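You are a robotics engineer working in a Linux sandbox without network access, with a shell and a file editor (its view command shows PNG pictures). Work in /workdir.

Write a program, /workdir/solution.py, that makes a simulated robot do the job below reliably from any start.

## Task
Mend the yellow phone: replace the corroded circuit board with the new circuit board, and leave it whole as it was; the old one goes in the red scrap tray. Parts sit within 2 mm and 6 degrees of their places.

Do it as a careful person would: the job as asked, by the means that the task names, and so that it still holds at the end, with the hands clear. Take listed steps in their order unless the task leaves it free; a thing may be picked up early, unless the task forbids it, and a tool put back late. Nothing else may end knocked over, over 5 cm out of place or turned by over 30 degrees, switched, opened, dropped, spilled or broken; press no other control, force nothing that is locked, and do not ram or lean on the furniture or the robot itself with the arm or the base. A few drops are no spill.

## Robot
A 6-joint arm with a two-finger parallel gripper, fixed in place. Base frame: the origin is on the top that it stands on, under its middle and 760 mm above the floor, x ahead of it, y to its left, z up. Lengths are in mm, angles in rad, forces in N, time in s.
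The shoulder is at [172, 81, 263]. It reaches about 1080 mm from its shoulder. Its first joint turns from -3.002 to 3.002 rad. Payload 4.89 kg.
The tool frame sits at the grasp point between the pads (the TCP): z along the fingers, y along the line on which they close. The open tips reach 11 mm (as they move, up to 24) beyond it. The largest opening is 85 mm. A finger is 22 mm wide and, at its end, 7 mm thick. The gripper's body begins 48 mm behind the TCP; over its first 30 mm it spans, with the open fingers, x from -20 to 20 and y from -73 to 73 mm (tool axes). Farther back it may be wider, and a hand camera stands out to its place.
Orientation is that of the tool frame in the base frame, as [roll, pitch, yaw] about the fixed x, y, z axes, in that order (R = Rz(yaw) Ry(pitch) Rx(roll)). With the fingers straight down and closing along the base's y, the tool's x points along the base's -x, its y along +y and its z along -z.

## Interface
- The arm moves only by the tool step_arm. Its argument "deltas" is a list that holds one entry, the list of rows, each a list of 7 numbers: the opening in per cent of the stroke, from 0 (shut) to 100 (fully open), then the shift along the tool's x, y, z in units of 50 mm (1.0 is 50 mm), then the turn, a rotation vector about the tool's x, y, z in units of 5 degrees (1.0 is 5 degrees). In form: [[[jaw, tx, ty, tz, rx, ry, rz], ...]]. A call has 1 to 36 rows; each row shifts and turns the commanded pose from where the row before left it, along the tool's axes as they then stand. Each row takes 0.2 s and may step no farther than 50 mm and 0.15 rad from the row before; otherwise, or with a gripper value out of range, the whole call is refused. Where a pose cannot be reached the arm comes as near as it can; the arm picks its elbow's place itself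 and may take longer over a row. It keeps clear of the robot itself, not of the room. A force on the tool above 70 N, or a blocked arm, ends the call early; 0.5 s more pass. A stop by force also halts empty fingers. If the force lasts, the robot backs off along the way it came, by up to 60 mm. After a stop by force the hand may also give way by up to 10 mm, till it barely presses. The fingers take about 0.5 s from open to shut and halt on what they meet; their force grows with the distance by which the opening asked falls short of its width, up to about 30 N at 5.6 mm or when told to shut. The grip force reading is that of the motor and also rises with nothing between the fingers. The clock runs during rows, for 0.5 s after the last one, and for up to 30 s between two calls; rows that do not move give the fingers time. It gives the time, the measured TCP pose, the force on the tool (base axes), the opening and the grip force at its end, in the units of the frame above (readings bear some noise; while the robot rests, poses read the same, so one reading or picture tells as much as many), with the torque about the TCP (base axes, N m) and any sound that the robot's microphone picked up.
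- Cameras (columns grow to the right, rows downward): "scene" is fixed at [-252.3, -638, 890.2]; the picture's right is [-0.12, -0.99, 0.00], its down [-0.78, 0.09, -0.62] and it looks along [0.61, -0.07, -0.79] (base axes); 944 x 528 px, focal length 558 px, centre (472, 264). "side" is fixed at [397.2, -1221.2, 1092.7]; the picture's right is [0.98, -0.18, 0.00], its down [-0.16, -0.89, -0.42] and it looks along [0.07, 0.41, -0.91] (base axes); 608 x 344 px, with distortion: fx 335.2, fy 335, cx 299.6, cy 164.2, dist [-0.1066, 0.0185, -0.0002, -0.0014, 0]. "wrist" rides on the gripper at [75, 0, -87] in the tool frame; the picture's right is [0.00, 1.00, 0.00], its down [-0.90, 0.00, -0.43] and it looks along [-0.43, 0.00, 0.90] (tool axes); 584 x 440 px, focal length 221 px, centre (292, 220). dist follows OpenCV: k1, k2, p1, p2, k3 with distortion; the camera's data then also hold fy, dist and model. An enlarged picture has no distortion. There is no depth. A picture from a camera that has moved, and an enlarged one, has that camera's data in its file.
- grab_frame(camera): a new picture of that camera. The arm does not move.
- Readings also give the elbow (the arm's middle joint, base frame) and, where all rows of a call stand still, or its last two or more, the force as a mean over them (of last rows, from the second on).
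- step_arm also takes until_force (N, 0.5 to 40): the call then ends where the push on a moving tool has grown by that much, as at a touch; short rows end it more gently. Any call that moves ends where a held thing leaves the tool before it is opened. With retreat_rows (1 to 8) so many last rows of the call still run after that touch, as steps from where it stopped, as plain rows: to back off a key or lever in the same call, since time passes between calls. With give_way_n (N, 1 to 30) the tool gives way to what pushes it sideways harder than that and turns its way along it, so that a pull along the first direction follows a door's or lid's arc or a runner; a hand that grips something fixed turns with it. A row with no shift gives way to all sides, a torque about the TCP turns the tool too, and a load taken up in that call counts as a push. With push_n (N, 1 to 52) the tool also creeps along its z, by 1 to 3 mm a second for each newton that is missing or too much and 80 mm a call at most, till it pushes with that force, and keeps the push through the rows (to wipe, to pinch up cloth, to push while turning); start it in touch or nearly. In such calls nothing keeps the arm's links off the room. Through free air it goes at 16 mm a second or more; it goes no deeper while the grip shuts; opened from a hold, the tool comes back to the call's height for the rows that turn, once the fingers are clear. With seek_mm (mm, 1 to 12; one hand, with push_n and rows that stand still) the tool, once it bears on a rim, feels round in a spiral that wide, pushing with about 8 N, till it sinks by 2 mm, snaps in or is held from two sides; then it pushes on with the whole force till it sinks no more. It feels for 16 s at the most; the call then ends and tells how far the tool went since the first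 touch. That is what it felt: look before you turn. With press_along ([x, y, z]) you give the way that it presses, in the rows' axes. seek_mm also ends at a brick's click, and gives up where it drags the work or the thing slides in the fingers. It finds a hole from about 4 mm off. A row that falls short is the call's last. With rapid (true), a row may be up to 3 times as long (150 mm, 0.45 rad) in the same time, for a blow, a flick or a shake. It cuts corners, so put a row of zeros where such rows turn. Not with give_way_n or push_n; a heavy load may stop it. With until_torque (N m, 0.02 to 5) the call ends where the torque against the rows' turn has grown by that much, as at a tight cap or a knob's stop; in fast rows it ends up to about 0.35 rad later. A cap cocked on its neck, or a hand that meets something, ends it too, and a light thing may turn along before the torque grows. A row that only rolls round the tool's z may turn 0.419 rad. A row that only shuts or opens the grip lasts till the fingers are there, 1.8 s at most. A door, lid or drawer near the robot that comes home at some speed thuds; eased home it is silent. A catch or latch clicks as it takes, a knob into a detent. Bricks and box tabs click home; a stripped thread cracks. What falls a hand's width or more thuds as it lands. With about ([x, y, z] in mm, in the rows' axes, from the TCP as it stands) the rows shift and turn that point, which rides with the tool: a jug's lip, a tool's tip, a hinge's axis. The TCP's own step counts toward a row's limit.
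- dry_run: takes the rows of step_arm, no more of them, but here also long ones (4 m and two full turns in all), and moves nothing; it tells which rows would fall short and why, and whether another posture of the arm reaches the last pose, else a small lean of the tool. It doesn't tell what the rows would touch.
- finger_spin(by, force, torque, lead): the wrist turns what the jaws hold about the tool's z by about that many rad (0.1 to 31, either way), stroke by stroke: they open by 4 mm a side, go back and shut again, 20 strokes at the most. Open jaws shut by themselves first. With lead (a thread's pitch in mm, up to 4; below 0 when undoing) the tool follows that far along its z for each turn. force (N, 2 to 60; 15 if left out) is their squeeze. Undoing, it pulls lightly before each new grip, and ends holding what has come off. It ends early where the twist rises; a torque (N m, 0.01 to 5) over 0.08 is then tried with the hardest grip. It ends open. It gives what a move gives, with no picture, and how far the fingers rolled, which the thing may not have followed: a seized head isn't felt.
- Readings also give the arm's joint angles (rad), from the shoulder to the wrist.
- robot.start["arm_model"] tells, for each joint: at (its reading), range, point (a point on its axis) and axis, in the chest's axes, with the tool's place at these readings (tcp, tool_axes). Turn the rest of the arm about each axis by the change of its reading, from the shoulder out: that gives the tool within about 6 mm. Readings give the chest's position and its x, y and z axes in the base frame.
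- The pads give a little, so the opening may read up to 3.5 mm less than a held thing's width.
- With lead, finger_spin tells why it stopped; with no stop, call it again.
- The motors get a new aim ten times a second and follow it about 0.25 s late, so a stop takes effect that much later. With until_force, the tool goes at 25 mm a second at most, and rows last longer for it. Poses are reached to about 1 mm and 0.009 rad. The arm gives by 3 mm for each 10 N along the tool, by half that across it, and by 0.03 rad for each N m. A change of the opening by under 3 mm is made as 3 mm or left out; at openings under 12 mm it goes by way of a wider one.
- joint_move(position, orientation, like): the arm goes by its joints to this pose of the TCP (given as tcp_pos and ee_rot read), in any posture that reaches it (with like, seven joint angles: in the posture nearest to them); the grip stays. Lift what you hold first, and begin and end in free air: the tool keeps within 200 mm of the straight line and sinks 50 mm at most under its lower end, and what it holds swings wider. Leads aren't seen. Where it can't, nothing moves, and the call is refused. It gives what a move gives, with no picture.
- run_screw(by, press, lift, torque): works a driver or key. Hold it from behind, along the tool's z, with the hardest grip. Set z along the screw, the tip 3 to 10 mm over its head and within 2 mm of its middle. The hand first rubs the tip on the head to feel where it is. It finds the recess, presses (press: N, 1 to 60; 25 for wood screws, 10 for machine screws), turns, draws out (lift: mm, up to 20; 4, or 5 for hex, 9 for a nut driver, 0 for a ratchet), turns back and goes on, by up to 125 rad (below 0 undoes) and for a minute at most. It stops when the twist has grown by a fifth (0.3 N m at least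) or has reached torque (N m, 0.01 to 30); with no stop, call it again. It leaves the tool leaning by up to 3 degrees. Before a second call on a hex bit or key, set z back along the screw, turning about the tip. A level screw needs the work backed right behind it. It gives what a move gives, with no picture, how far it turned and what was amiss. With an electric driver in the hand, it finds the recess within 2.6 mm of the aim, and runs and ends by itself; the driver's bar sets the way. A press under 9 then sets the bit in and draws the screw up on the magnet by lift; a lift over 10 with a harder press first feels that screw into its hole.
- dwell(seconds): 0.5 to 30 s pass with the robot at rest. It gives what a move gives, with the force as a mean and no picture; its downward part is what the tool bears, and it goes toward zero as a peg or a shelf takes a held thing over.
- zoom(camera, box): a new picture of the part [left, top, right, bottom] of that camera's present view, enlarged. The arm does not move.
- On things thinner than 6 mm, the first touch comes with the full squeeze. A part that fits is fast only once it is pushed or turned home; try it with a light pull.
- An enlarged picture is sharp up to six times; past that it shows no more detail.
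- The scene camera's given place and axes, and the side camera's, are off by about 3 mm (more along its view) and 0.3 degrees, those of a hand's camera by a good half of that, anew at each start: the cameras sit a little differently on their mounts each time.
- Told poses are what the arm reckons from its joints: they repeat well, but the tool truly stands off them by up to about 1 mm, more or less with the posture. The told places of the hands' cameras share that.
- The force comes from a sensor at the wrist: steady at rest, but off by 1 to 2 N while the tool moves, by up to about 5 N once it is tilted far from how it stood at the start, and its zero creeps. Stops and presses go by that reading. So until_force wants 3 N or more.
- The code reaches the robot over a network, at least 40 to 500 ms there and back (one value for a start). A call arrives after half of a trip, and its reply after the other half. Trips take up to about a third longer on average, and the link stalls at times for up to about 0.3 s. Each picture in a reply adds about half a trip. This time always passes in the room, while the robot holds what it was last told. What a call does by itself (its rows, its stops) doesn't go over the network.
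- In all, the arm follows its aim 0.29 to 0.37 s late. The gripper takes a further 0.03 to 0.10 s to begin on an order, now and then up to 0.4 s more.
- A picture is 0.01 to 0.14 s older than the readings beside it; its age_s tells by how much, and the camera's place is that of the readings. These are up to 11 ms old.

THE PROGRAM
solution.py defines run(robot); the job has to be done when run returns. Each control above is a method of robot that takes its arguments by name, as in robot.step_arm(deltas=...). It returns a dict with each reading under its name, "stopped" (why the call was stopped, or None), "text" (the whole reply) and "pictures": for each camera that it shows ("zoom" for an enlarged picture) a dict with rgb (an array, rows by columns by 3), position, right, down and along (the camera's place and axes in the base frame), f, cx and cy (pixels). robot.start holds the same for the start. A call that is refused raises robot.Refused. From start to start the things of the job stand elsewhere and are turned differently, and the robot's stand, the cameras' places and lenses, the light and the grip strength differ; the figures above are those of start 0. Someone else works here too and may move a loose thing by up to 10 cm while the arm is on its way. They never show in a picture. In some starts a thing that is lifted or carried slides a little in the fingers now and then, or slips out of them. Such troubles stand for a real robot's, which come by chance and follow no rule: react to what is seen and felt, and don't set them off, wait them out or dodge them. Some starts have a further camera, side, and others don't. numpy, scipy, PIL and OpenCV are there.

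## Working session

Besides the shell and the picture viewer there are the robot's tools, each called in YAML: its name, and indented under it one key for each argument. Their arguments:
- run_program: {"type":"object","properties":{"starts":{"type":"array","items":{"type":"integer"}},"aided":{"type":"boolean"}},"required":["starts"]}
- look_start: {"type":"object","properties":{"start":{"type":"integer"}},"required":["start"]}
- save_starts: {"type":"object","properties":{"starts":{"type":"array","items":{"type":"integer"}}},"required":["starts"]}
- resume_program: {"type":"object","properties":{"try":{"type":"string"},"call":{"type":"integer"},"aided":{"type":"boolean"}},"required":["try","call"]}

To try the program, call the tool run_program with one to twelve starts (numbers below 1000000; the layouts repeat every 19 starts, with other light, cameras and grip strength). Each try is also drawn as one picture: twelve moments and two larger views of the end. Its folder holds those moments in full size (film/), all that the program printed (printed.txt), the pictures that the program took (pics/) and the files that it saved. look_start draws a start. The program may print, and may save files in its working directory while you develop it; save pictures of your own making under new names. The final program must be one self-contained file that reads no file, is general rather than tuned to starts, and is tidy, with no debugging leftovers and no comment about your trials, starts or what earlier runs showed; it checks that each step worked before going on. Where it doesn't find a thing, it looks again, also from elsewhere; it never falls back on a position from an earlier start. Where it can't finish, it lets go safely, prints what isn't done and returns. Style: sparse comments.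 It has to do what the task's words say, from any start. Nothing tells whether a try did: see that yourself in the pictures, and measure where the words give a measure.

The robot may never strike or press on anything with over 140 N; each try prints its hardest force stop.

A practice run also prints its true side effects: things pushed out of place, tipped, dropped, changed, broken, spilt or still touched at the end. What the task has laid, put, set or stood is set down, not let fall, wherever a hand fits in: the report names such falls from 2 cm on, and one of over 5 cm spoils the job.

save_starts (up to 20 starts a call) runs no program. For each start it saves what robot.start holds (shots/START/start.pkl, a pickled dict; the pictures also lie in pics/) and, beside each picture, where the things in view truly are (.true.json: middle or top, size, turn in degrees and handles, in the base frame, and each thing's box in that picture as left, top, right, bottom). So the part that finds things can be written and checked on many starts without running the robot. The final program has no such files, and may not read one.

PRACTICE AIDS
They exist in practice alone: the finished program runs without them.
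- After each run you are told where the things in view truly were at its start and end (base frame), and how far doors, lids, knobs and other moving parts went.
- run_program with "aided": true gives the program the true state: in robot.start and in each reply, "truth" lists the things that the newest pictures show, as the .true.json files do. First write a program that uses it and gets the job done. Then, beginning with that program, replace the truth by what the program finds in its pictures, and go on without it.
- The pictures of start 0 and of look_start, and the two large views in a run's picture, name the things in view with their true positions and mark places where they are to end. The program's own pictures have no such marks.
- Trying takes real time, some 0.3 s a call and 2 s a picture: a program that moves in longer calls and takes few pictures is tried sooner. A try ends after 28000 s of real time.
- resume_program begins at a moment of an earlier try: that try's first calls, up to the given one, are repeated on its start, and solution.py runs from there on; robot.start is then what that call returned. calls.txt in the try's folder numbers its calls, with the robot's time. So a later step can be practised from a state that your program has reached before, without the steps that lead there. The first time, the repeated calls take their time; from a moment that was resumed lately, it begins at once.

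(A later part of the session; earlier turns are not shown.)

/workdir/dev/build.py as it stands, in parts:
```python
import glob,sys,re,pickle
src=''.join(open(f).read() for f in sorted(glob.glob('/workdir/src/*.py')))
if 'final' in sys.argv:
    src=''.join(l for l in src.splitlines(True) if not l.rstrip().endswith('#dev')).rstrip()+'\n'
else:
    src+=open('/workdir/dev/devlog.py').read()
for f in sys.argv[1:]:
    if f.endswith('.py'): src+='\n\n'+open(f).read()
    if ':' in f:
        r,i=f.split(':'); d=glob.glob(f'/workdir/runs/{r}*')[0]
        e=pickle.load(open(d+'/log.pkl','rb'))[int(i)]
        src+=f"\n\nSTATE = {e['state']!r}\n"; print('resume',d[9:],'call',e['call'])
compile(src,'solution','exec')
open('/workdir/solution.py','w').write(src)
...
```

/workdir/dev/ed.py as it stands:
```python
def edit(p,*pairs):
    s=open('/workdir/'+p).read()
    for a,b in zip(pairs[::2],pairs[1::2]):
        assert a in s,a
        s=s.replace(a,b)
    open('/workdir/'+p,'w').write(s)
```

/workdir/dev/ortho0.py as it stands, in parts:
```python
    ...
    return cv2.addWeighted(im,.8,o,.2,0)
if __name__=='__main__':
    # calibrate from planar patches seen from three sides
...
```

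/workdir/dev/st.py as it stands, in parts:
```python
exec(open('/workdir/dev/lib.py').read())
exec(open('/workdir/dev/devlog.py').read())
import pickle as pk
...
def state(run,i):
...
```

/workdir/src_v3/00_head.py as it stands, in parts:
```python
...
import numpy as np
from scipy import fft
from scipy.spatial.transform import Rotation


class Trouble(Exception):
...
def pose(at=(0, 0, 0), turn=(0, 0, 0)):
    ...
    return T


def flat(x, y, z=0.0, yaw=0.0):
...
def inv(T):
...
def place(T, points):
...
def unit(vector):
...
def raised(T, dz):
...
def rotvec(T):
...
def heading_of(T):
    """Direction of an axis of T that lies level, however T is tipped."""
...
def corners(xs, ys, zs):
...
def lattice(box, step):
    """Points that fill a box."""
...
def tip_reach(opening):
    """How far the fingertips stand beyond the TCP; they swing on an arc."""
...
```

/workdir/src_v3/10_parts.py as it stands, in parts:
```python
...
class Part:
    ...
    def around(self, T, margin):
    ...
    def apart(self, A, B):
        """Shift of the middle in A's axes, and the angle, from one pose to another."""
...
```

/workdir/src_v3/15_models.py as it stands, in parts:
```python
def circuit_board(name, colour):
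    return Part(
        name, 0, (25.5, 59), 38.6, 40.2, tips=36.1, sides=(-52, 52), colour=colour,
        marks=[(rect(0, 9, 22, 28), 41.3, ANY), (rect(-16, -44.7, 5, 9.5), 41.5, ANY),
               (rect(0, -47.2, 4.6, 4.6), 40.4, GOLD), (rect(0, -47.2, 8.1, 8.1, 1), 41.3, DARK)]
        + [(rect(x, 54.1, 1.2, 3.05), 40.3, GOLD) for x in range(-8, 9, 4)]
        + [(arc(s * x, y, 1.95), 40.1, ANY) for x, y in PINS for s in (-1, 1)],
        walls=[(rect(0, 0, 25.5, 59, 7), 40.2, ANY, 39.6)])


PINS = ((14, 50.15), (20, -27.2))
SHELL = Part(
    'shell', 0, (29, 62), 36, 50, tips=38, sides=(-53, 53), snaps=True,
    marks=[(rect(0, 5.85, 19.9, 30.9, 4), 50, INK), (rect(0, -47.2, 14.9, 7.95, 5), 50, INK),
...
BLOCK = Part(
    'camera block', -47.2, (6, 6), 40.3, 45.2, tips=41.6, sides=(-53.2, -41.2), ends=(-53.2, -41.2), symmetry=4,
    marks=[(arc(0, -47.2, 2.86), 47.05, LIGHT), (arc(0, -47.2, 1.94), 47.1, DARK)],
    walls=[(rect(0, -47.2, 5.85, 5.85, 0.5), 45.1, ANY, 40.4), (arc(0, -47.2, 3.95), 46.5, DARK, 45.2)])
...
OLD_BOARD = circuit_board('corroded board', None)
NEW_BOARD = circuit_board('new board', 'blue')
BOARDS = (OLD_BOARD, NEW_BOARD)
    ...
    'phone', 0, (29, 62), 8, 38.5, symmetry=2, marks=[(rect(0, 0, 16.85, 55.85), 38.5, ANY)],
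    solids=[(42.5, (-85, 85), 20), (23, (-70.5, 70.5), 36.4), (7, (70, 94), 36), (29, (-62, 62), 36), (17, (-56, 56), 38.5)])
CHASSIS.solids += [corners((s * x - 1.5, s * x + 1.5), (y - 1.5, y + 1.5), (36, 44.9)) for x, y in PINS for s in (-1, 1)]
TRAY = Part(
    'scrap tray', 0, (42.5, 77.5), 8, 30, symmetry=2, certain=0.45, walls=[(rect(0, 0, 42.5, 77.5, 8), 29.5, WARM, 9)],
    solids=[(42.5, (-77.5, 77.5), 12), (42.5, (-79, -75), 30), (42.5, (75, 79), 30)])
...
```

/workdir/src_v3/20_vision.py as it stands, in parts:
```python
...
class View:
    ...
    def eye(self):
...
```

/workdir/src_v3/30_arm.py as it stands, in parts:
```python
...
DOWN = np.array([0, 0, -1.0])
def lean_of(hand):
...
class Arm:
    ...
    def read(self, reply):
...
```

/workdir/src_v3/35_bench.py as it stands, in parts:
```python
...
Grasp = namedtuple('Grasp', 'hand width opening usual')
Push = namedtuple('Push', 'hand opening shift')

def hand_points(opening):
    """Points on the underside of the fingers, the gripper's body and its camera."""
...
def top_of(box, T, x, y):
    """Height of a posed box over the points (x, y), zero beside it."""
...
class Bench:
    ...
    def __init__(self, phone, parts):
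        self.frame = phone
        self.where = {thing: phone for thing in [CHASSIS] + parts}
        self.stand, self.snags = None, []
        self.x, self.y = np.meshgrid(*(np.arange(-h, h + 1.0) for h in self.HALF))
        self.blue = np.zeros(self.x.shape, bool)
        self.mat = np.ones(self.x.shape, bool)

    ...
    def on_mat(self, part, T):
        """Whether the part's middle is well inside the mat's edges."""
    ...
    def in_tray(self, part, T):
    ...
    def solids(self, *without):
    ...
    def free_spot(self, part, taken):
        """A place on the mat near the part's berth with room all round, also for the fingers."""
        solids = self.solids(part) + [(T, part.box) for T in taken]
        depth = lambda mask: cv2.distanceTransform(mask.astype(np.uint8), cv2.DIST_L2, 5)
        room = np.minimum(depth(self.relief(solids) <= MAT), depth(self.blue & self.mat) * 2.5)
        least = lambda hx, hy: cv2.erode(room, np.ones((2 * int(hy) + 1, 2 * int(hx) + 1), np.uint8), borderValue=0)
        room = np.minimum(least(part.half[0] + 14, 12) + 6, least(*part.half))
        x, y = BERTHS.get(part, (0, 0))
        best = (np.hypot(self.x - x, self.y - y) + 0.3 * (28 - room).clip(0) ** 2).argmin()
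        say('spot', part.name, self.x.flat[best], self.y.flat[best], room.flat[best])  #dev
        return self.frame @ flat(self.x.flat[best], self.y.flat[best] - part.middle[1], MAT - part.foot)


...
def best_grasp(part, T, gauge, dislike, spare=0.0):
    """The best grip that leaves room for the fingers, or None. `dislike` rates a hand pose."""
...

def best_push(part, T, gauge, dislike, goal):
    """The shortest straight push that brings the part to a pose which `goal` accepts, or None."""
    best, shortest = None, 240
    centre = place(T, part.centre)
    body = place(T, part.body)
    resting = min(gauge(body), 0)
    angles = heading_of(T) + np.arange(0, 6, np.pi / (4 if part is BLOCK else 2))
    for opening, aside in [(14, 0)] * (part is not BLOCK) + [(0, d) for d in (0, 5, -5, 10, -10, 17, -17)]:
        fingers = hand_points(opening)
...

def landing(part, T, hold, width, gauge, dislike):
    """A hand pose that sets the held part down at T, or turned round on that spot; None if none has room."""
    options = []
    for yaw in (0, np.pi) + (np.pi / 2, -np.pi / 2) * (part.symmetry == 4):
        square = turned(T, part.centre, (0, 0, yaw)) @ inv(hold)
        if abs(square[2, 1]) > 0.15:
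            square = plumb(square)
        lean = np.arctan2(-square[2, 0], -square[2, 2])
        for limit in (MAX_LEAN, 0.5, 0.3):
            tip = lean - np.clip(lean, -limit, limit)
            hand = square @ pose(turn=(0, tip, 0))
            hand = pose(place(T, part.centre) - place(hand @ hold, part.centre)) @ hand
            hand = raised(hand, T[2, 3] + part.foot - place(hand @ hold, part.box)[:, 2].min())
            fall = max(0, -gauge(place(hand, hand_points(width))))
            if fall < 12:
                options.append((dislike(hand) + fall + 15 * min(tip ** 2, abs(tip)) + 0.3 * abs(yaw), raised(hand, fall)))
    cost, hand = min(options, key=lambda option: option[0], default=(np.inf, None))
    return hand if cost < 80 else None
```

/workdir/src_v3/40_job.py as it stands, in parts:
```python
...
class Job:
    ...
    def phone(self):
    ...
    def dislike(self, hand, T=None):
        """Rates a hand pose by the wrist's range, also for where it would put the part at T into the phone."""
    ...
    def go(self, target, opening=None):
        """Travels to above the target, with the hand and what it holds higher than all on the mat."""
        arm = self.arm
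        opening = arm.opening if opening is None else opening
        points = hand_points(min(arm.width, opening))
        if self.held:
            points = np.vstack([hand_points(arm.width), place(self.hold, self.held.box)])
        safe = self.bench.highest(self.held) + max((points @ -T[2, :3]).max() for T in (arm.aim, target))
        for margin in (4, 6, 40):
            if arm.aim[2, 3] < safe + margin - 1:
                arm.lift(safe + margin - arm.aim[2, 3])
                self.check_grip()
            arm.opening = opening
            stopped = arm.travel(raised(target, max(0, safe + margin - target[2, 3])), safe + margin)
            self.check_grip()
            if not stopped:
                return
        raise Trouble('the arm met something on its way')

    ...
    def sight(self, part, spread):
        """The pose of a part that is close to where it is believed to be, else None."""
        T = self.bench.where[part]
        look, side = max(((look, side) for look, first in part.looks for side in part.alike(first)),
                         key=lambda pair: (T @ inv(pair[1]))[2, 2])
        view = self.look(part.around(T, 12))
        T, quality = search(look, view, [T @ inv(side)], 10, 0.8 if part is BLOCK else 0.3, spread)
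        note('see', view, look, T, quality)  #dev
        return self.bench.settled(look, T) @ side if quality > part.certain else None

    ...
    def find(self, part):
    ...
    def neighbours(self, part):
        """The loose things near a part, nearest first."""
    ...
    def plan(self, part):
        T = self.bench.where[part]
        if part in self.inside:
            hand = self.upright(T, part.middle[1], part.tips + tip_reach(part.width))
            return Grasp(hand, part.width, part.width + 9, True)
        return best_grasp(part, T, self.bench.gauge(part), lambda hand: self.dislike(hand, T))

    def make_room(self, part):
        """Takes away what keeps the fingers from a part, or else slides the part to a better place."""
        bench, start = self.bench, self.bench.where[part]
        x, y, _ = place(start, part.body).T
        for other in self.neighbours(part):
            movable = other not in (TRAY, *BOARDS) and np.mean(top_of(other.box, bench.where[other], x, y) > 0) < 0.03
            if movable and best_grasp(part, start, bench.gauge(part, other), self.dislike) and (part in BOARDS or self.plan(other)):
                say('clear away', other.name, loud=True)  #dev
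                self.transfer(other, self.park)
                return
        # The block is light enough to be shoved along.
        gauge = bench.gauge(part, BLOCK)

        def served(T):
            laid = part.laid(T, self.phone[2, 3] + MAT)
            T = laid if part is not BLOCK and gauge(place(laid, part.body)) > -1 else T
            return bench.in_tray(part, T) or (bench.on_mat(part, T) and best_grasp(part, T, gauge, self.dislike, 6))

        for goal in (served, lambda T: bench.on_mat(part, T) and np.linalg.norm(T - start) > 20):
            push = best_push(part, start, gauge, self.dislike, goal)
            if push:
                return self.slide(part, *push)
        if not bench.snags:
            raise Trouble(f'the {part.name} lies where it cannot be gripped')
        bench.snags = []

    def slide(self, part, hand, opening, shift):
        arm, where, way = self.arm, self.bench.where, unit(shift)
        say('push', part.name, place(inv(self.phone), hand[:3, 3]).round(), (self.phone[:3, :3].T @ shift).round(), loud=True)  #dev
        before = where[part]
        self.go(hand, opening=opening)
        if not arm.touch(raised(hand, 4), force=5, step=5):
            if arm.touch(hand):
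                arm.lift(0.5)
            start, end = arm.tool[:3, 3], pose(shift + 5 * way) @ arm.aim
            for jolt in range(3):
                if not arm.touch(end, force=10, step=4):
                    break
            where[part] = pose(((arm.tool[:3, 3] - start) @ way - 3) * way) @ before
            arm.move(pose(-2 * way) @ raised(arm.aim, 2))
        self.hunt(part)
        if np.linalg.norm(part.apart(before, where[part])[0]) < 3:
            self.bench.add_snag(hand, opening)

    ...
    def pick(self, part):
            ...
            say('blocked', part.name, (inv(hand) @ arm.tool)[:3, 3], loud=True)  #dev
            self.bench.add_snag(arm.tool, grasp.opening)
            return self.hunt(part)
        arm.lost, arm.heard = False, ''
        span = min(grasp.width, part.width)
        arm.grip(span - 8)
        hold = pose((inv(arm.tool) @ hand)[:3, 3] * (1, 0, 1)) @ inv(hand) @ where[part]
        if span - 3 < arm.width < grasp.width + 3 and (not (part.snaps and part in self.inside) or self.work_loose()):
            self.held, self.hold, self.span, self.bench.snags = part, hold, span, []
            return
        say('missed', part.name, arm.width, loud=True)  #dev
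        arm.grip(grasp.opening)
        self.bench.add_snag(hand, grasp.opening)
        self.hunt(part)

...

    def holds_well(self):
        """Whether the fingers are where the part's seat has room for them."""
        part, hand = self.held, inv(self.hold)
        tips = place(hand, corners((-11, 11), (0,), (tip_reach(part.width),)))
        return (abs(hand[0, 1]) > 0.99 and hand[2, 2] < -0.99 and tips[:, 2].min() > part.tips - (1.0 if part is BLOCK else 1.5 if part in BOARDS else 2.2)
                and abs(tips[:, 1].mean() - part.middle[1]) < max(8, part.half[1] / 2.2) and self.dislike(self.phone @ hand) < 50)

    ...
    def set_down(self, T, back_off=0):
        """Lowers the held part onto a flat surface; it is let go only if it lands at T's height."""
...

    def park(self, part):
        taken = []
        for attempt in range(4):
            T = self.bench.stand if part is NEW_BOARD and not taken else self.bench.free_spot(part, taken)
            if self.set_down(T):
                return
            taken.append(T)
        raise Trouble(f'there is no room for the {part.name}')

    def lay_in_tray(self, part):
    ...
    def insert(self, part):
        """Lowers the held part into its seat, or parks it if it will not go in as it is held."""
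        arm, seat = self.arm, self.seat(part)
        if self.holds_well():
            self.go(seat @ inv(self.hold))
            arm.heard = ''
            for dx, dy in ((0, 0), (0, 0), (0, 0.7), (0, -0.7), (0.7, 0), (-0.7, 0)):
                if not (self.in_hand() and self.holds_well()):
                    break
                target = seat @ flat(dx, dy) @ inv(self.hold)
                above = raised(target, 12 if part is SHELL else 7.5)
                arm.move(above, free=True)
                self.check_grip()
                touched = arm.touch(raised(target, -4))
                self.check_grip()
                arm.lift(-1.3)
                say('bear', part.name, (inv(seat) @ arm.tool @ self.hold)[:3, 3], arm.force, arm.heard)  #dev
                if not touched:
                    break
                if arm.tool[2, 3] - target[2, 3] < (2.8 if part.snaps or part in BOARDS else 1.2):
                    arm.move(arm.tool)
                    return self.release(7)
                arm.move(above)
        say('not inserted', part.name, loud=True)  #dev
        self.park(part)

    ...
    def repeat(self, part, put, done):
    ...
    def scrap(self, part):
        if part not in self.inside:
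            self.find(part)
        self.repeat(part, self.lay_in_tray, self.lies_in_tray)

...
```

View /tmp/m.png

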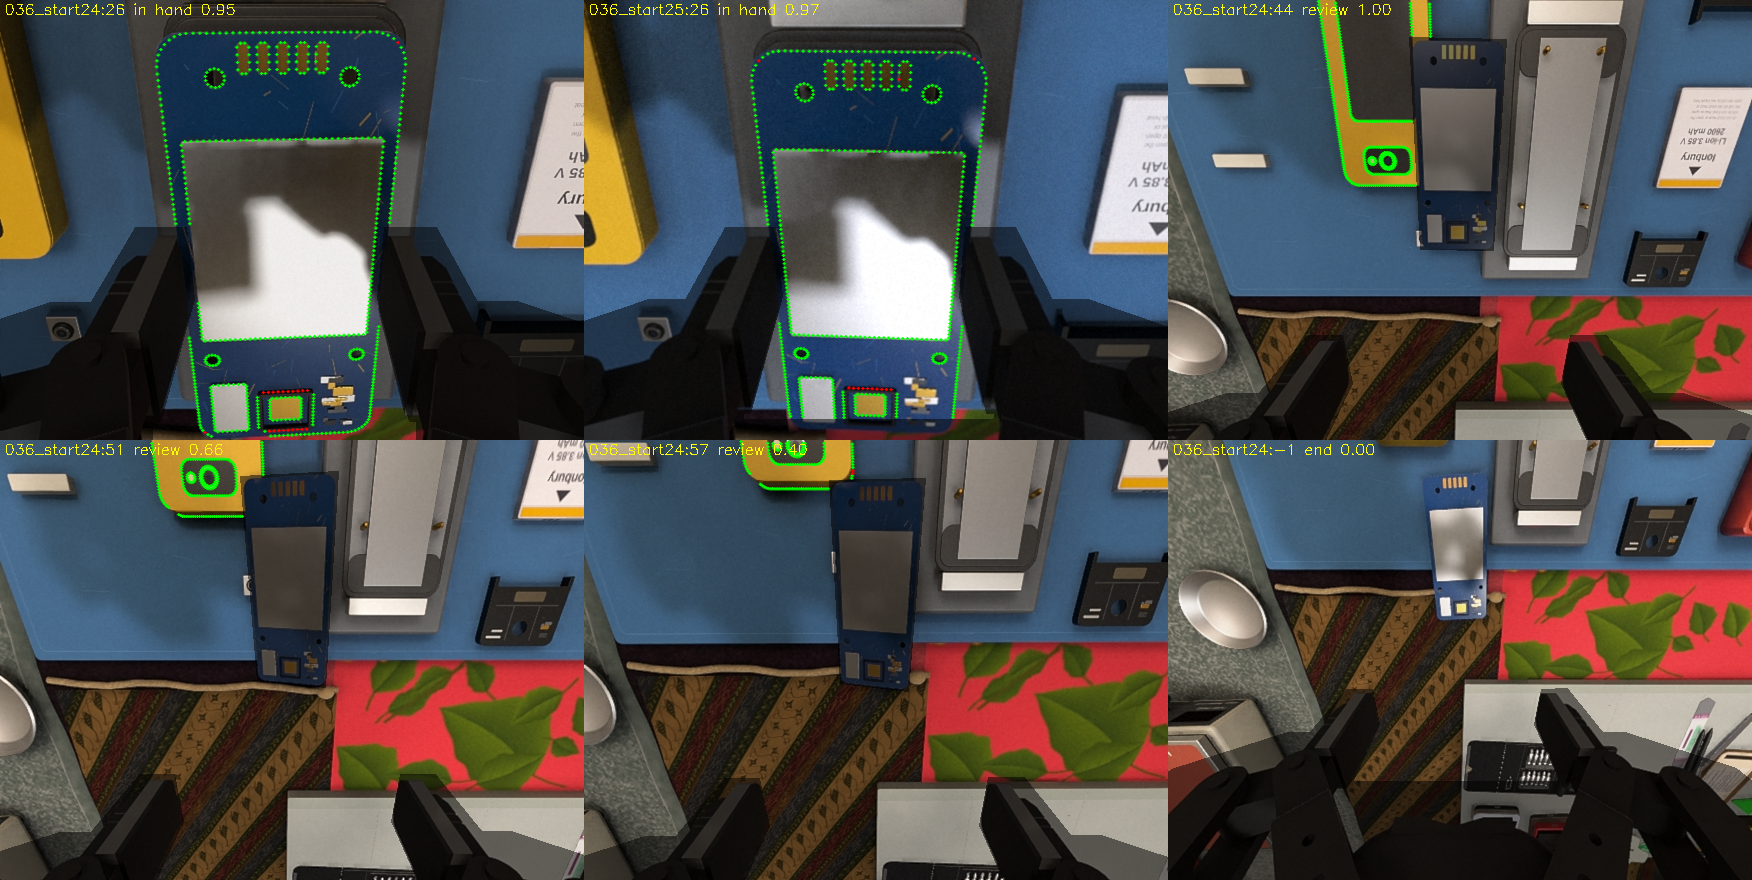

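```bash
cd /workdir; cat > /tmp/e7.py <<'E'
exec(open('dev/ed.py').read())
edit('src/00_head.py','from scipy import fft\n','from scipy import fft\nfrom scipy.optimize import linprog\n')
edit('src/15_models.py','tips=36.1','tips=32.6',
"PINS = ((14, 50.15), (20, -27.2))\n","PINS = ((14, 50.15), (20, -27.2))\nRIM, PIN_TOP = 36.0, 44.9\n",
"(29, (-62, 62), 36)","(29, (-62, 62), RIM)","(36, 44.9))","(RIM, PIN_TOP))")
s=open('src/35_bench.py').read()
a,b=s.index('def best_push('),s.index('def landing(')
s=s[:a]+'''def track(part, T, way, gauge):
    """The poses, 4 mm apart, through which a pushed part slides and settles until something is in its way."""
    body, poses = part.body[gauge(place(T, part.body)[:, None]) > -2.5], [T]
    while len(poses) < 45 and len(body):
        T = pose(4 * way) @ T
        centre, gaps = place(T, part.centre), gauge(place(T, body)[:, None])
        if gaps.min() < -2.5:
            break
        if part is not BLOCK:
            levers = np.c_[np.ones(len(body)), (place(T, body) - centre)[:, :2]]
            rise, a, b = linprog((1, 0, 0), -levers, gaps, bounds=[(-99, 9), (-0.2, 0.2), (-0.2, 0.2)]).x
            T = pose(centre + (0, 0, rise), (b, -a, 0)) @ pose(-centre) @ T
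        poses.append(T)
    return poses


def pushes(part, poses, way, gauge, dislike):
    """The most central push, if there is one, for each number of steps along a track."""
    centre, side, found = place(poses[0], part.centre), np.cross(way, DOWN), {}
    ahead, beside = ((place(poses[0], part.body) - centre) @ axis for axis in (way, side))
    for opening, aside in [(14, 0)] * (part is not BLOCK) + [(0, d) for d in (0, 5, -5, 10, -10, 17, -17)]:
        lane = np.abs(beside - aside) < opening / 2 + 8
        if not lane.any():
            continue
        back = ahead[lane].min()
        edge, tcp = part.body[lane & (ahead < back + 4)], (centre + (back - 14) * way + aside * side) * (1, 1, 0)
        hand = min((pose(tcp, np.column_stack([x, np.cross(DOWN, x), DOWN])) for x in (way, -way)), key=dislike)
        fingers = place(hand, hand_points(opening))
        ground, floor, top = -gauge(fingers), -np.inf, np.inf
        for k, T in enumerate(poses):
            shift = 4 * k * way
            floor = max(floor, -gauge(fingers + shift))
            top = min(top, place(T, edge)[:, 2].max() + tip_reach(opening))
            if floor > top - 1 or dislike(pose(shift) @ hand) > 50:
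                break
            height = top - 7 if top - 7 > floor + 0.4 else floor + (-1.5 if floor < ground + 0.3 else 0.4)
            found.setdefault(k, Push(0.2 * np.linalg.norm(shift) + abs(aside), raised(hand, height), opening, shift, poses[:k + 1]))
    return found


def best_push(part, T, gauge, dislike, rate):
    """The straight push whose outcome `rate` likes best, even if it ends a little short or long."""
    best = Push(np.inf, *[None] * 4)
    for angle in heading_of(T) + np.arange(0, 6, np.pi / (4 if part is BLOCK else 2)):
        way = np.array([np.cos(angle), np.sin(angle), 0])
        poses, rates = track(part, T, way, gauge), {}
        for k, push in pushes(part, poses, way, gauge, dislike).items():
            if k % 2 == 0 and k and push.cost < best.cost:
                ends = k - 1, min(k + 1, len(poses) - 1)
                rates.update({end: rate(poses[end]) for end in ends if end not in rates})
                best = min(best, push._replace(cost=push.cost + sum(rates[end] for end in ends)), key=lambda push: push.cost)
    return best


'''+s[b:]
open('src/35_bench.py','w').write(s)
edit('src/35_bench.py',"'hand opening shift')","'cost hand opening shift poses')",
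"        solids = self.solids(part) + [(T, part.box) for T in taken]\n","        solids = self.solids(part) + taken\n")
s=open('src/40_job.py').read()
a,b=s.index('    def make_room('),s.index('        say(\'push\'')
s=s[:a]+'''    def best_remedy(self, part, *without):
        """The best push toward a place where the part can be gripped, once some other things are gone."""
        bench, start = self.bench, self.bench.where[part]
        gauge = bench.gauge(part, *without)
        ring = lattice(part.around(np.eye(4), 20), 8)

        def rate(T):
            if bench.in_tray(part, T) or (bench.on_mat(part, T) and best_grasp(part, T, gauge, self.dislike, 6)):
                return 0
            if not bench.on_mat(part, T) or np.linalg.norm(part.apart(start, T)[0]) < 16:
                return 1000
            return 100 + 30 * np.clip(-gauge(place(T, ring)[:, None]), 0, 10).mean()

        if without and rate(start) == 0:
            return Push(0, None, None, None, [start])
        return best_push(part, start, gauge, self.dislike, rate)

    def make_room(self, part):
        """Slides a part to a better place, or first takes away what is in the way."""
        bench = self.bench
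        x, y, _ = place(bench.where[part], part.body).T
        best, obstacle = self.best_remedy(part), None
        for other in self.neighbours(part):
            movable = other not in (TRAY, *BOARDS) and np.mean(top_of(other.box, bench.where[other], x, y) > 0) < 0.03
            if best.cost > 12 and movable and (part in BOARDS or self.plan(other)):
                push = self.best_remedy(part, other)
                cost = push.cost + (12 if self.plan(other) else 60)
                if cost < best.cost:
                    best, obstacle = push._replace(cost=cost), other
        if best.cost >= 2000:
            if not bench.snags:
                raise Trouble(f'the {part.name} lies where it cannot be gripped')
            bench.snags = []
        elif obstacle:
            say('clear away', obstacle.name, best.cost, loud=True)  #dev
            self.transfer(obstacle, lambda other: self.park(other, [(T, part.box) for T in best.poses]))
        else:
            say('cost', best.cost, desc_(best.poses[-1], part, self.phone), loud=True)  #dev
            self.slide(part, best.hand, best.opening, best.shift)

    def slide(self, part, hand, opening, shift):
        arm, where, way = self.arm, self.bench.where, unit(shift)
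'''+s[b:]
open('src/40_job.py','w').write(s)
edit('src/40_job.py',
"""    def park(self, part):
        taken = []
        for attempt in range(4):
            T = self.bench.stand if part is NEW_BOARD and not taken else self.bench.free_spot(part, taken)
            if self.set_down(T):
                return
            taken.append(T)
        raise Trouble(f'there is no room for the {part.name}')
""","""    def park(self, part, taken=()):
        taken = list(taken)
        for attempt in range(4):
            T = self.bench.stand if part is NEW_BOARD and not taken else self.bench.free_spot(part, taken)
            if self.set_down(T):
                return
            taken.append((T, part.box))
        raise Trouble(f'there is no room for the {part.name}')

    def perch(self, part):
        \"\"\"Lays a board on top of the pins, where the fingers can get a deeper hold of it.\"\"\"
        if not self.set_down(self.phone @ flat(0, 4, PIN_TOP - part.foot)):
            self.lay_in_tray(part)
""",
"""            points = np.vstack([hand_points(arm.width), place(self.hold, self.held.box)])
""","""            box = place(self.hold, self.held.box)
            slide = np.clip(tip_reach(arm.width) - 2.5 - box[:, 2].min(), 0, 8)
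            points = np.vstack([hand_points(arm.width), box + (0, 0, slide)])
""",
"with the hand and what it holds higher than all on the mat.","high enough to clear all on the mat even if the held part slides.",
"part.middle[1], part.tips + tip_reach(part.width))","part.middle[1], max(part.tips, RIM + 0.1) + tip_reach(part.width))",
"""    def holds_well(self):
        \"\"\"Whether the fingers are where the part's seat has room for them.\"\"\"
        part, hand = self.held, inv(self.hold)
        tips = place(hand, corners((-11, 11), (0,), (tip_reach(part.width),)))
        return (abs(hand[0, 1]) > 0.99 and hand[2, 2] < -0.99 and tips[:, 2].min() > part.tips - (1.0 if part is BLOCK else 1.5 if part in BOARDS else 2.2)
""","""    def tips(self):
        \"\"\"The ends of the fingertips in the held part's frame.\"\"\"
        return place(inv(self.hold), corners((-11, 11), (0,), (tip_reach(self.held.width),)))

    def holds_well(self):
        \"\"\"Whether the fingers are where the part's seat has room for them.\"\"\"
        part, hand, tips = self.held, inv(self.hold), self.tips()
        return (abs(hand[0, 1]) > 0.99 and hand[2, 2] < -0.99 and tips[:, 2].min() > part.tips - (1.0 if part is BLOCK else 2.0)
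""",
"""                target = seat @ flat(dx, dy) @ inv(self.hold)
""","""                # The rim stops the fingers early when they hold a board; the pins guide it the rest of the way.
                target = seat @ flat(dx, dy, max(0, RIM - self.tips()[:, 2].min())) @ inv(self.hold)
""",
"(2.8 if part.snaps or part in BOARDS else 1.2)","(2.8 if part.snaps else 1.3)",
"""        if part not in self.inside:
            self.find(part)
        self.repeat(part, self.lay_in_tray""","""        if part in self.inside:
            self.repeat(part, self.perch, lambda part: part not in self.inside)
        else:
            self.find(part)
        self.repeat(part, self.lay_in_tray""",
"""        if part in self.inside:
            return False
        self.find(TRAY)
        T = self.bench.where[part]
        return self.bench.in_tray(part, T) and place(T, part.box)[:, 2].max() < self.phone[2, 3] + TRAY.top
""","""        T = self.bench.where[part]
        if place(T, part.box)[:, 2].max() > self.phone[2, 3] + TRAY.top:
            return False
        self.find(TRAY)
        return self.bench.in_tray(part, T)
""")
open('dev/devlog.py','a').write('''

def desc_(T, part, P):
    return f"{place(inv(P) @ T, part.middle).round()} {np.degrees(rotvec(inv(P) @ T)).round()}"
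''')
E
python /tmp/e7.py && python dev/build.py; cat dev/lib.py | head -20
cat > dev/simdrop.py <<'E'
import sys
exec(open('/workdir/dev/st.py').read())
from multiprocessing import Pool
say=lambda *a,**k: None
def drop(job,part,u,v,yaw=0):
    T=job.phone@flat(u,v,0,yaw); job.bench.where[part]=T
    g=job.bench.gauge(part)
    T=raised(T,-g(place(T,part.body)))
    for _ in range(3):
        T=track(part,T,np.zeros(3),g)[:6][-1]
    job.bench.where[part]=T
def case(a):
    run,i,u,v=a
    job,e=state(run,i); part=NEW_BOARD if u<0 else OLD_BOARD
    job.inside=[]; job.bench.snags=[]
    if u>=0: job.bench.where[NEW_BOARD]=job.bench.stand
    drop(job,part,u,v); P=job.phone; out=[f'{u} {desc_(job.bench.where[part],part,P)}']; t=time.time()
    cur=[None]
    orig=job.best_remedy
    def slide(p,hand,opening,shift):
        g=job.bench.gauge(p); k=int(round(np.linalg.norm(shift)/4))
        job.bench.where[p]=track(p,job.bench.where[p],unit(shift),g)[k]
        out.append(f'push{"" if p is part else " "+p.name} {(P[:3,:3].T@shift).round()[:2]} o{opening}')
    def transfer(o,put):
        if not job.plan(o): return job.make_room(o)
        def sd(T,back_off=0): job.bench.where[o]=T; out.append(f'clear {o.name} {place(inv(P)@T,o.middle).round()[:2]}'); return True
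        job.set_down=sd; put(o)
    job.slide,job.transfer=slide,transfer
    for n in range(7):
        T=job.bench.where[part]
        if job.bench.in_tray(part,T): out.append('TRAY'); break
        g=job.plan(part)
        if g: out.append(f'GRASP y{place(inv(T),g.hand[:3,3])[1]:.0f} lean{np.degrees(lean_of(g.hand)):.0f}'); break
        try: job.make_room(part)
        except Trouble: out.append('STUCK'); break
    else: out.append('LOOP')
    return ' | '.join(out)+f' {time.time()-t:.0f}s'
if __name__=='__main__':
    us=[int(x) for x in sys.argv[1:]] or list(range(-185,-15,12))+list(range(25,180,12))
    with Pool(8) as p:
        for r in p.imap(case,[('036_start24',25,u,0) for u in us]): print(r)
E
nproc; OMP_NUM_THREADS=1 timeout 550 python dev/simdrop.py
```

```text
1651 lines
import glob,pickle,sys,time
src=''.join(open(f).read() for f in sorted(glob.glob('/workdir/src/*.py')))
exec(compile(src,'src','exec'))
np.set_printoptions(precision=2,suppress=True,linewidth=170)
def desc(T,part=None,ref=np.eye(4)):
    D=inv(ref)@T
    p=D[:3,3] if part is None else place(D,part.middle)
    return f"{np.round(p,2)} rot {np.round(np.degrees(rotvec(D)),1)}"
def overlay(view,items):
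    im=view.rgb.astype(np.uint8)[:,:,::-1].copy()
    im[view.clear==0]//=2
    for part,T,col in items:
        if T is None: continue
        e=Edges(view,part,T,.9)
        uv=view.project(place(T,e.points))
        good=e.found&(np.abs(e.offset)<2.2*e.sigma+.1)
        for p,g in zip(uv,good): cv2.circle(im,tuple(int(round(v*8)) for v in p),8,col if g else (0,0,255),-1,cv2.LINE_AA,3)
    return im
def montage(ims,cols,out='/tmp/m.png'):
    H=max(i.shape[0] for i in ims); W=max(i.shape[1] for i in ims)
2
```

```bash
cd /workdir; sed -i 's/Pool(8)/Pool(2)/' dev/simdrop.py; cat > /tmp/p1.py <<'E'
__name__='x'
exec(open('/workdir/dev/simdrop.py').read())
import cProfile,pstats
cProfile.run("print(case(('036_start24',25,-60,0)))",'/tmp/prof')
pstats.Stats('/tmp/prof').sort_stats('cumtime').print_stats(14)
E
OMP_NUM_THREADS=1 timeout 300 python -u /tmp/p1.py | cut -c1-150 | grep -v '^$'
```

```text
-60 [-60.  -0.  23.] [ 0.  3. -0.] | push [-0. 80.] o14 | GRASP y44 lean3 4s
Fri Dec 25 12:58:20 2026    /tmp/prof
         870115 function calls (869425 primitive calls) in 4.162 seconds
   Ordered by: cumulative time
   List reduced from 378 to 14 due to restriction <14>
   ncalls  tottime  percall  cumtime  percall filename:lineno(function)
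       46    0.804    0.017    3.095    0.067 src:783(best_grasp)
       43    0.022    0.001    2.469    0.057 src:1163(rate)
     1949    0.225    0.000    1.279    0.001 src:744(<lambda>)
     2184    0.454    0.000    1.045    0.000 src:728(cells)
     6942    1.027    0.000    1.029    0.000 src:34(place)
        3    0.002    0.001    0.699    0.233 src:1150(plan)
      916    0.046    0.000    0.338    0.000 src:655(hand_points)
        1    0.018    0.018    0.266    0.266 <string>:6(state)
        1    0.017    0.017    0.243    0.243 <string>:25(load)
        8    0.010    0.001    0.158    0.020 src:826(pushes)
    32840    0.156    0.000    0.156    0.000 {method 'astype' of 'numpy.ndarray' objects}
    15071    0.084    0.000    0.146    0.000 src:73(corners)
```

```bash
cd /workdir; pkill -f simdrop; python - <<'E'
s=open('dev/simdrop.py').read()
s=s.replace("""    with Pool(2) as p:
        for r in p.imap(case,[('036_start24',25,u,0) for u in us]): print(r)""","""    for u in us: print(case(('036_start24',25,u,0)),flush=True)""")
open('dev/simdrop.py','w').write(s)
E
OMP_NUM_THREADS=1 timeout 550 python dev/simdrop.py
```

```text
-185 [-185.   -0.   15.] [ 0. 13. -0.] | push [-16.   0.] o14 | GRASP y0 lean0 2s
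-173 [-173.   -0.   14.] [-0.  9.  0.] | push [ -0. -56.] o0 | GRASP y7 lean4 2s
-161 [-161.    0.   10.] [0. 0. 0.] | push [  0. -88.] o14 | GRASP y-37 lean0 5s
-149 [-149.   -0.   18.] [  0. -19.   0.] | push [24.  0.] o14 | GRASP y-37 lean0 2s
-137 [-137.   -0.   21.] [  0. -26.  -0.] | push [16. -0.] o14 | GRASP y-37 lean0 2s
-125 [-125.   -0.   24.] [0. 0. 0.] | GRASP y-37 lean0 0s
-113 [-113.    0.   24.] [0. 0. 0.] | GRASP y-37 lean0 0s
-101 [-101.   -0.   24.] [0. 0. 0.] | GRASP y-37 lean0 0s
-89 [-89.  -0.  24.] [0. 0. 0.] | GRASP y-37 lean0 0s
-77 [-77.  -0.  23.] [ 0. 16. -0.] | push [-0.  8.] o14 | push [ 0. -8.] o14 | push [-0.  8.] o14 | push [ 0. -8.] o14 | push [-0.  8.] o14 | push [ 0. -8.] o14 | push [-0.  8.] o14 | LOOP 5s
-65 [-65.  -0.  23.] [-0.  3.  0.] | push [-0. 80.] o14 | GRASP y44 lean3 4s
-53 [-53.  -0.  31.] [  0. -16.  -0.] | push [-0. 80.] o14 | GRASP y44 lean16 3s
-41 [-41.  -0.  27.] [  1. -39.  -3.] | clear shell [-124.   45.] | push [ 4. 96.] o0 | GRASP y-29 lean31 10s
-29 [-30.  -0.  38.] [  1. -42.  -2.] | GRASP y0 lean42 0s
-17 [-17.  -0.  46.] [ 1. 13.  0.] | push [-8.  0.] o14 | GRASP y0 lean17 1s
25 [26.  0. 41.] [-0. 49.  1.] | push [-1. 32.] o14 | GRASP y-0 lean34 1s
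37 [38. -0. 29.] [ 1. 46.  2.] | push [  1. -32.] o14 | push [-1. 24.] o14 | push [  1. -24.] o14 | push [-1. 24.] o14 | push [  1. -24.] o14 | push [-1. 24.] o14 | push [  1. -24.] o14 | LOOP 34s
49 [49. -0. 23.] [-0. 33. -0.] | push [-0. 96.] o14 | clear loudspeaker [168. 105.] | push [48. -1.] o0 | GRASP y-29 lean4 29s
61 [61. -0. 19.] [0. 6. 0.] | push [-0. 72.] o14 | GRASP y44 lean6 6s
73 [73.  0. 15.] [ -1. -10.   0.] | clear loudspeaker [143. 104.] | push [ 0. 96.] o0 | push [16.  0.] o0 | GRASP y-29 lean4 8s
85 [85.  0. 16.] [-1.  0.  0.] | GRASP y-37 lean1 0s
97 [97.  0. 16.] [-1. -0.  0.] | GRASP y-37 lean1 0s
109 [109.   0.  16.] [-1. -0.  0.] | GRASP y-37 lean1 0s
121 [121.   0.  16.] [-1. 12. -0.] | clear loudspeaker [100.  95.] | clear loudspeaker [100.  95.] | clear loudspeaker [100.  95.] | clear loudspeaker [100.  95.] | clear loudspeaker [100.  95.] | clear loudspeaker [100.  95.] | clear loudspeaker [100.  95.] | LOOP 25s
133 [133.  -0.  24.] [ -0. -17.  -0.] | push [ 8. -0.] o14 | GRASP y-37 lean20 2s
145 [145.  -0.  26.] [  0. -22.   0.] | GRASP y-37 lean22 0s
157 [157.  -0.  32.] [  1. -17.  -0.] | GRASP y0 lean17 0s
169 [169.   0.  25.] [ 0. 27.  0.] | STUCK 2s
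```

```bash
cd /workdir; cat > /tmp/e8.py <<'E'
exec(open('dev/ed.py').read())
edit('src/35_bench.py',
"""            if k % 2 == 0 and k and push.cost < best.cost:
                ends = k - 1, min(k + 1, len(poses) - 1)
""","""            if k > 1 and push.cost < best.cost:
                ends = k - 1, k, min(k + 1, len(poses) - 1)
""",
"floor > top - 1 or","floor > top - 0.7 or",
"(np.hypot(self.x - x, self.y - y) + 0.3 * (28 - room).clip(0) ** 2)","(np.hypot(self.x - x, self.y - y) + (26 - room).clip(0) ** 2)",
"        self.stand, self.snags = None, []\n","        self.stand, self.snags, self.dead_ends = None, [], []\n")
edit('src/40_job.py',
"""            if bench.in_tray(part, T) or (bench.on_mat(part, T) and best_grasp(part, T, gauge, self.dislike, 6)):
                return 0
            if not bench.on_mat(part, T) or np.linalg.norm(part.apart(start, T)[0]) < 16:
                return 1000
            return 100 + 30 * np.clip(-gauge(place(T, ring)[:, None]), 0, 10).mean()
""","""            if not bench.on_mat(part, T):
                return np.inf
            if bench.in_tray(part, T):
                return 0
            again = sum(max(0, 16 - np.linalg.norm(part.apart(end, T)[0])) for end in bench.dead_ends)
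            if best_grasp(part, T, gauge, self.dislike, 6):
                return 10 * again
            return 100 + 10 * again + 30 * np.clip(-gauge(place(T, ring)[:, None]), 0, 10).mean() + (0 if again or T is start else 0)
""",
" + (0 if again or T is start else 0)","",
"        if best.cost >= 2000:\n","        if best.cost == np.inf:\n",
"[(T, part.box) for T in best.poses]","[(T, part.around(np.eye(4), 8)) for T in best.poses]",
"""            self.slide(part, best.hand, best.opening, best.shift)
""","""            bench.dead_ends.append(bench.where[part])
            self.slide(part, best.hand, best.opening, best.shift)
""",
"            self.held, self.hold, self.span, self.bench.snags = part, hold, span, []\n",
"            self.held, self.hold, self.span = part, hold, span\n            self.bench.snags, self.bench.dead_ends = [], []\n")
edit('src/40_job.py',
"""            again = sum(max(0, 16 - np.linalg.norm(part.apart(end, T)[0])) for end in bench.dead_ends)
            if best_grasp(part, T, gauge, self.dislike, 6):
                return 10 * again
            return 100 + 10 * again + 30 * np.clip(-gauge(place(T, ring)[:, None]), 0, 10).mean()
""","""            near = lambda ends: sum(max(0, 160 - 10 * np.linalg.norm(part.apart(end, T)[0])) for end in ends)
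            if best_grasp(part, T, gauge, self.dislike, 6):
                return near(bench.dead_ends)
            return 100 + near(bench.dead_ends + [start]) + 30 * np.clip(-gauge(place(T, ring)[:, None]), 0, 10).mean()
""")
E
python /tmp/e8.py && python dev/build.py;OMP_NUM_THREADS=1 timeout 570 python dev/simdrop.py -185 -173 -161 -149 -77 -65 -41 -17 25 37 43 49 55 61 67 73 121 127 133 169 175
```

```text
1656 lines
-185 [-185.   -0.   15.] [ 0. 13. -0.] | push [-12.   0.] o14 | GRASP y0 lean0 3s
-173 [-173.   -0.   14.] [-0.  9.  0.] | push [  0. -52.] o14 | GRASP y-0 lean4 3s
-161 [-161.    0.   10.] [0. 0. 0.] | push [ -0. -84.] o14 | GRASP y-44 lean0 8s
-149 [-149.   -0.   18.] [  0. -19.   0.] | push [24.  0.] o14 | GRASP y-37 lean0 3s
-77 [-77.  -0.  23.] [ 0. 16. -0.] | push [-0. 76.] o14 | GRASP y44 lean0 6s
-65 [-65.  -0.  23.] [-0.  3.  0.] | push [-0. 80.] o14 | GRASP y44 lean3 6s
-41 [-41.  -0.  27.] [  1. -39.  -3.] | clear shell [-128.   45.] | push [ 4. 96.] o0 | GRASP y-29 lean31 17s
-17 [-17.  -0.  46.] [ 1. 13.  0.] | push [-8.  0.] o14 | GRASP y0 lean17 1s
25 [26.  0. 41.] [-0. 49.  1.] | push [-0. 28.] o14 | GRASP y-0 lean34 1s
37 [38. -0. 29.] [ 1. 46.  2.] | push [  1. -32.] o14 | push [  1. -40.] o14 | clear camera cover [-137.  -79.] | clear battery [100.  33.] | push [28.  1.] o0 | push [  1. -20.] o14 | push [8. 0.] o0 | LOOP 19s
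43 [44.  0. 26.] [-0. 40.  1.] | clear loudspeaker [122. 103.] | push [ -2. 104.] o14 | GRASP y-3 lean15 26s
49 [49. -0. 23.] [-0. 33. -0.] | clear loudspeaker [126. 104.] | push [-0. 96.] o14 | clear loudspeaker [172. 105.] | push [44. -0.] o0 | GRASP y-29 lean4 63s
55 [55.  0. 20.] [0. 7. 0.] | push [  0. -68.] o14 | GRASP y-44 lean7 9s
61 [61. -0. 19.] [0. 6. 0.] | push [  0. -68.] o14 | GRASP y-44 lean6 10s
67 [67. -0. 19.] [0. 5. 0.] | push [  0. -68.] o14 | GRASP y-44 lean5 8s
73 [73.  0. 15.] [ -1. -10.   0.] | clear loudspeaker [151. 105.] | push [ 0. 96.] o0 | push [16.  0.] o0 | GRASP y-29 lean4 14s
121 [121.   0.  16.] [-1. 12. -0.] | clear loudspeaker [100. 100.] | push [  0. -68.] o14 | GRASP y-44 lean0 11s
127 [127.   0.  15.] [-1. 10. -0.] | push [ -0. 104.] o14 | push [-16.   0.] o14 | GRASP y5 lean3 8s
133 [133.  -0.  24.] [ -0. -17.  -0.] | push [ 8. -0.] o14 | GRASP y-37 lean20 3s
169 [169.   0.  25.] [ 0. 27.  0.] | push [12. -0.] o14 | push [-0. 16.] o0 | push [  0. -28.] o0 | push [-8. -0.] o14 | push [-0. 28.] o0 | push [8. 0.] o14 | push [ -0. -16.] o0 | LOOP 20s
175 [175.  -0.  24.] [ 0. 25.  0.] | push [ 8. -0.] o14 | TRAY 3s
```

```bash
cd /workdir; cat > /tmp/e9.py <<'E'
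exec(open('dev/ed.py').read())
edit('src/35_bench.py',
"            top = min(top, place(T, edge)[:, 2].max() + tip_reach(opening))\n",
"            top = min(top, place(poses[max(k - 1, 0)], edge)[:, 2].max() + tip_reach(opening))\n",
"        for k, T in enumerate(poses):\n","        for k in range(1, len(poses)):\n",
"poses[max(k - 1, 0)]","poses[k - 1]",
"if k > 1 and push.cost < best.cost:","if push.cost < best.cost:",
"ends = k - 1, k, min(k + 1, len(poses) - 1)","ends = max(k - 1, 1), k, min(k + 1, len(poses) - 1)",
"Push(0.2 * np.linalg.norm(shift) + abs(aside),","Push(0.8 * max(k, 4 - k) + abs(aside),")
E
python /tmp/e9.py && python dev/build.py;OMP_NUM_THREADS=1 timeout 570 python dev/simdrop.py  -17 37  133 163 169 175
```

```text
1656 lines
-17 [-17.  -0.  46.] [ 1. 13.  0.] | push [-8.  0.] o14 | GRASP y0 lean17 1s
37 [38. -0. 29.] [ 1. 46.  2.] | push [  1. -32.] o14 | push [  1. -40.] o14 | clear camera cover [-137.  -79.] | clear battery [100.  33.] | push [28.  1.] o0 | push [  1. -20.] o14 | push [4. 0.] o14 | LOOP 25s
133 [133.  -0.  24.] [ -0. -17.  -0.] | push [ 8. -0.] o14 | GRASP y-37 lean20 3s
163 [163.   0.  28.] [ 0. 35.  0.] | push [24. -0.] o14 | TRAY 1s
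169 [169.   0.  25.] [ 0. 27.  0.] | push [16. -0.] o14 | TRAY 3s
175 [175.  -0.  24.] [ 0. 25.  0.] | push [12. -0.] o14 | TRAY 1s
```

run_program:
  starts: [23,24,25]

```text
start 23: the program ran to its end; ended at 375 s after 249 calls; force stops 0; side effects: none; picture: runs/037_start23/film.png
truly, at the start (base frame, mm): new circuit board middle [425.0, -20.0, 17.0], turned 180.0 degrees; phone shell middle [630.0, -20.0, 43.0], turned 180.0 degrees; red scrap tray top [830.0, -20.0, 12.0], turned 180.0 degrees; phone holder middle [630.0, -20.0, 26.0], turned 180.0 degrees; blue repair mat middle [630.0, -10.0, 8.0], turned 180.0 degrees; screw dish middle [325.0, -165.0, 7.0], turned 180.0 degrees
truly, at the end (base frame, mm): new circuit board middle [630.0, -20.0, 40.0], turned -179.0 degrees; phone shell middle [630.0, -20.0, 43.0], turned 180.0 degrees; corroded circuit board middle [830.0, -20.0, 14.0], turned -180.0 degrees; red scrap tray top [831.0, -20.0, 12.0], turned -180.0 degrees; scrap tray middle [831.0, -20.0, 19.0], turned -180.0 degrees; phone holder middle [630.0, -20.0, 26.0], turned 180.0 degrees; blue repair mat middle [630.0, -10.0, 8.0], turned 180.0 degrees; opening strip middle [869.0, -330.0, 12.0], turned -175.0 degrees; phone leaflet middle [1143.0, -114.0, 133.0], turned -172.0 degrees; speaker module middle [1027.0, -262.0, 18.0], turned 180.0 degrees; tweezer leg middle [917.0, -339.0, 16.0], turned to -0.0 degrees (shut 0.0, open 3.0); tweezers middle [918.0, -348.0, 12.0], turned 164.0 degrees; pointed spudger middle [897.0, -380.0, 15.0], turned -171.0 degrees; opened phone middle [1027.0, -325.0, 16.0], turned 180.0 degrees; dust brush middle [888.0, -402.0, 15.0], turned -172.0 degrees; bit wallet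 middle [698.0, -395.0, 18.0], turned 177.0 degrees
truly, parts that move: wallet flap turns from 178 (shut) to 0 (open) degrees: 0 at the start, 0 to 0 on the way, 0 at the end; tweezer leg turns from 0 (shut) to 3 (open) degrees: -0 at the start, -0 to -0 on the way, -0 at the end; temperature dial turns from 0 (shut) to 120 (open) degrees: 0 at the start, 0 to 0 on the way, 0 at the end; warming plate switch turns from -12 (shut) to 12 (open) degrees: -12 at the start, -12 to -12 on the way, -12 at the end
The phone is mended.

start 24: the program ran to its end; ended at 332 s after 255 calls; force stops 0; side effects: none; picture: runs/037_start24/film.png
truly, at the start (base frame, mm): new circuit board middle [357.0, -385.0, 17.0], turned 135.0 degrees; phone shell middle [502.0, -530.0, 43.0], turned 135.0 degrees; red scrap tray top [643.0, -672.0, 12.0], turned 135.0 degrees
truly, at the end (base frame, mm): new circuit board middle [502.0, -531.0, 40.0], turned 135.0 degrees; phone shell middle [502.0, -530.0, 43.0], turned 135.0 degrees; corroded circuit board middle [643.0, -671.0, 14.0], turned 135.0 degrees; red scrap tray top [643.0, -671.0, 12.0], turned 135.0 degrees; scrap tray middle [643.0, -671.0, 19.0], turned 135.0 degrees; phone holder middle [502.0, -530.0, 26.0], turned 135.0 degrees; blue repair mat middle [509.0, -523.0, 8.0], turned 135.0 degrees; opening strip middle [452.0, -918.0, 12.0], turned 140.0 degrees; speaker module middle [613.0, -982.0, 18.0], turned 135.0 degrees; phone leaflet middle [842.0, -925.0, 133.0], turned 141.0 degrees; tweezer leg middle [480.0, -959.0, 16.0], turned to -0.0 degrees (shut 0.0, open 3.0); tweezers middle [474.0, -966.0, 12.0], turned 119.0 degrees; pointed spudger middle [436.0, -974.0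, 15.0], turned 144.0 degrees; opened phone middle [568.0, -1027.0, 16.0], turned 135.0 degrees; dust brush middle [415.0, -983.0, 15.0], turned 143.0 degrees; bit wallet middle [285.0, -844.0, 18.0], turned 132.0 degrees
truly, parts that move: wallet flap turns from 178 (shut) to 0 (open) degrees: 0 at the start, 0 to 0 on the way, 0 at the end; tweezer leg turns from 0 (shut) to 3 (open) degrees: -0 at the start, -0 to -0 on the way, -0 at the end; temperature dial turns from 0 (shut) to 120 (open) degrees: 0 at the start, 0 to 0 on the way, 0 at the end
94 CLING
96 CLING
The phone is mended.

start 25: the program ran to its end; ended at 434 s after 251 calls; force stops 0; side effects: none; picture: runs/037_start25/film.png
truly, at the start (base frame, mm): new circuit board middle [425.0, -20.0, 17.0], turned 180.0 degrees; phone shell middle [630.0, -20.0, 43.0], turned 180.0 degrees; red scrap tray top [830.0, -20.0, 12.0], turned 180.0 degrees; warming plate middle [240.0, -380.0, 35.0], turned -178.0 degrees; temperature dial middle [222.0, -263.0, 30.0], turned to 0.0 degrees (shut 0.0, open 120.0); warming plate switch middle [185.0, -272.0, 31.0], turned to -12.0 degrees (shut -12.0, open 12.0); screw dish middle [325.0, -165.0, 7.0], turned 180.0 degrees; wallet flap middle [595.0, -389.0, 13.0], turned to 0.0 degrees (shut 178.0, open 0.0); battery clip middle [58.0, -322.0, 53.0], turned to -0.0 degrees (shut 0.0, open 100.0); battery charger middle [60.0, -290.0, 27.0], turned 177.0 degrees; phone middle [617.0, -548.0, 24.0], turned 178.0 degrees
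truly, at the end (base frame, mm): new circuit board middle [631.0, -20.0, 40.0], turned -180.0 degrees; phone shell middle [630.0, -20.0, 43.0], turned -180.0 degrees; corroded circuit board middle [830.0, -20.0, 14.0], turned -180.0 degrees; red scrap tray top [830.0, -20.0, 12.0], turned -180.0 degrees; scrap tray middle [830.0, -20.0, 19.0], turned -180.0 degrees; phone holder middle [630.0, -20.0, 26.0], turned -180.0 degrees; blue repair mat middle [630.0, -10.0, 8.0], turned -180.0 degrees; opening strip middle [869.0, -329.0, 12.0], turned -175.0 degrees; speaker module middle [1028.0, -261.0, 18.0], turned -180.0 degrees; tweezer leg middle [918.0, -339.0, 16.0], turned to -0.0 degrees (shut 0.0, open 3.0); tweezers middle [918.0, -348.0, 12.0], turned 164.0 degrees; phone leaflet middle [1161.0, -58.0, 133.0], turned 175.0 degrees; pointed spudger middle [897.0, -380.0, 15.0], turned -171.0 degrees; opened phone middle [1028.0, -324.0, 16.0], turned -180.0 degrees; dust brush middle [889.0, -402.0, 15.0], turned -172.0 degrees; bit wallet middle [698.0, -395.0, 18.0], turned 177.0 degrees
truly, parts that move: temperature dial turns from 0 (shut) to 120 (open) degrees: 0 at the start, 0 to 0 on the way, 0 at the end; warming plate switch turns from -12 (shut) to 12 (open) degrees: -12 at the start, -12 to -12 on the way, -12 at the end; wallet flap turns from 178 (shut) to 0 (open) degrees: 0 at the start, 0 to 0 on the way, 0 at the end; battery clip turns from 0 (shut) to 100 (open) degrees: -0 at the start, -0 to -0 on the way, -0 at the end; tweezer leg turns from 0 (shut) to 3 (open) degrees: -0 at the start, -0 to -0 on the way, -0 at the end
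The phone is mended.
```

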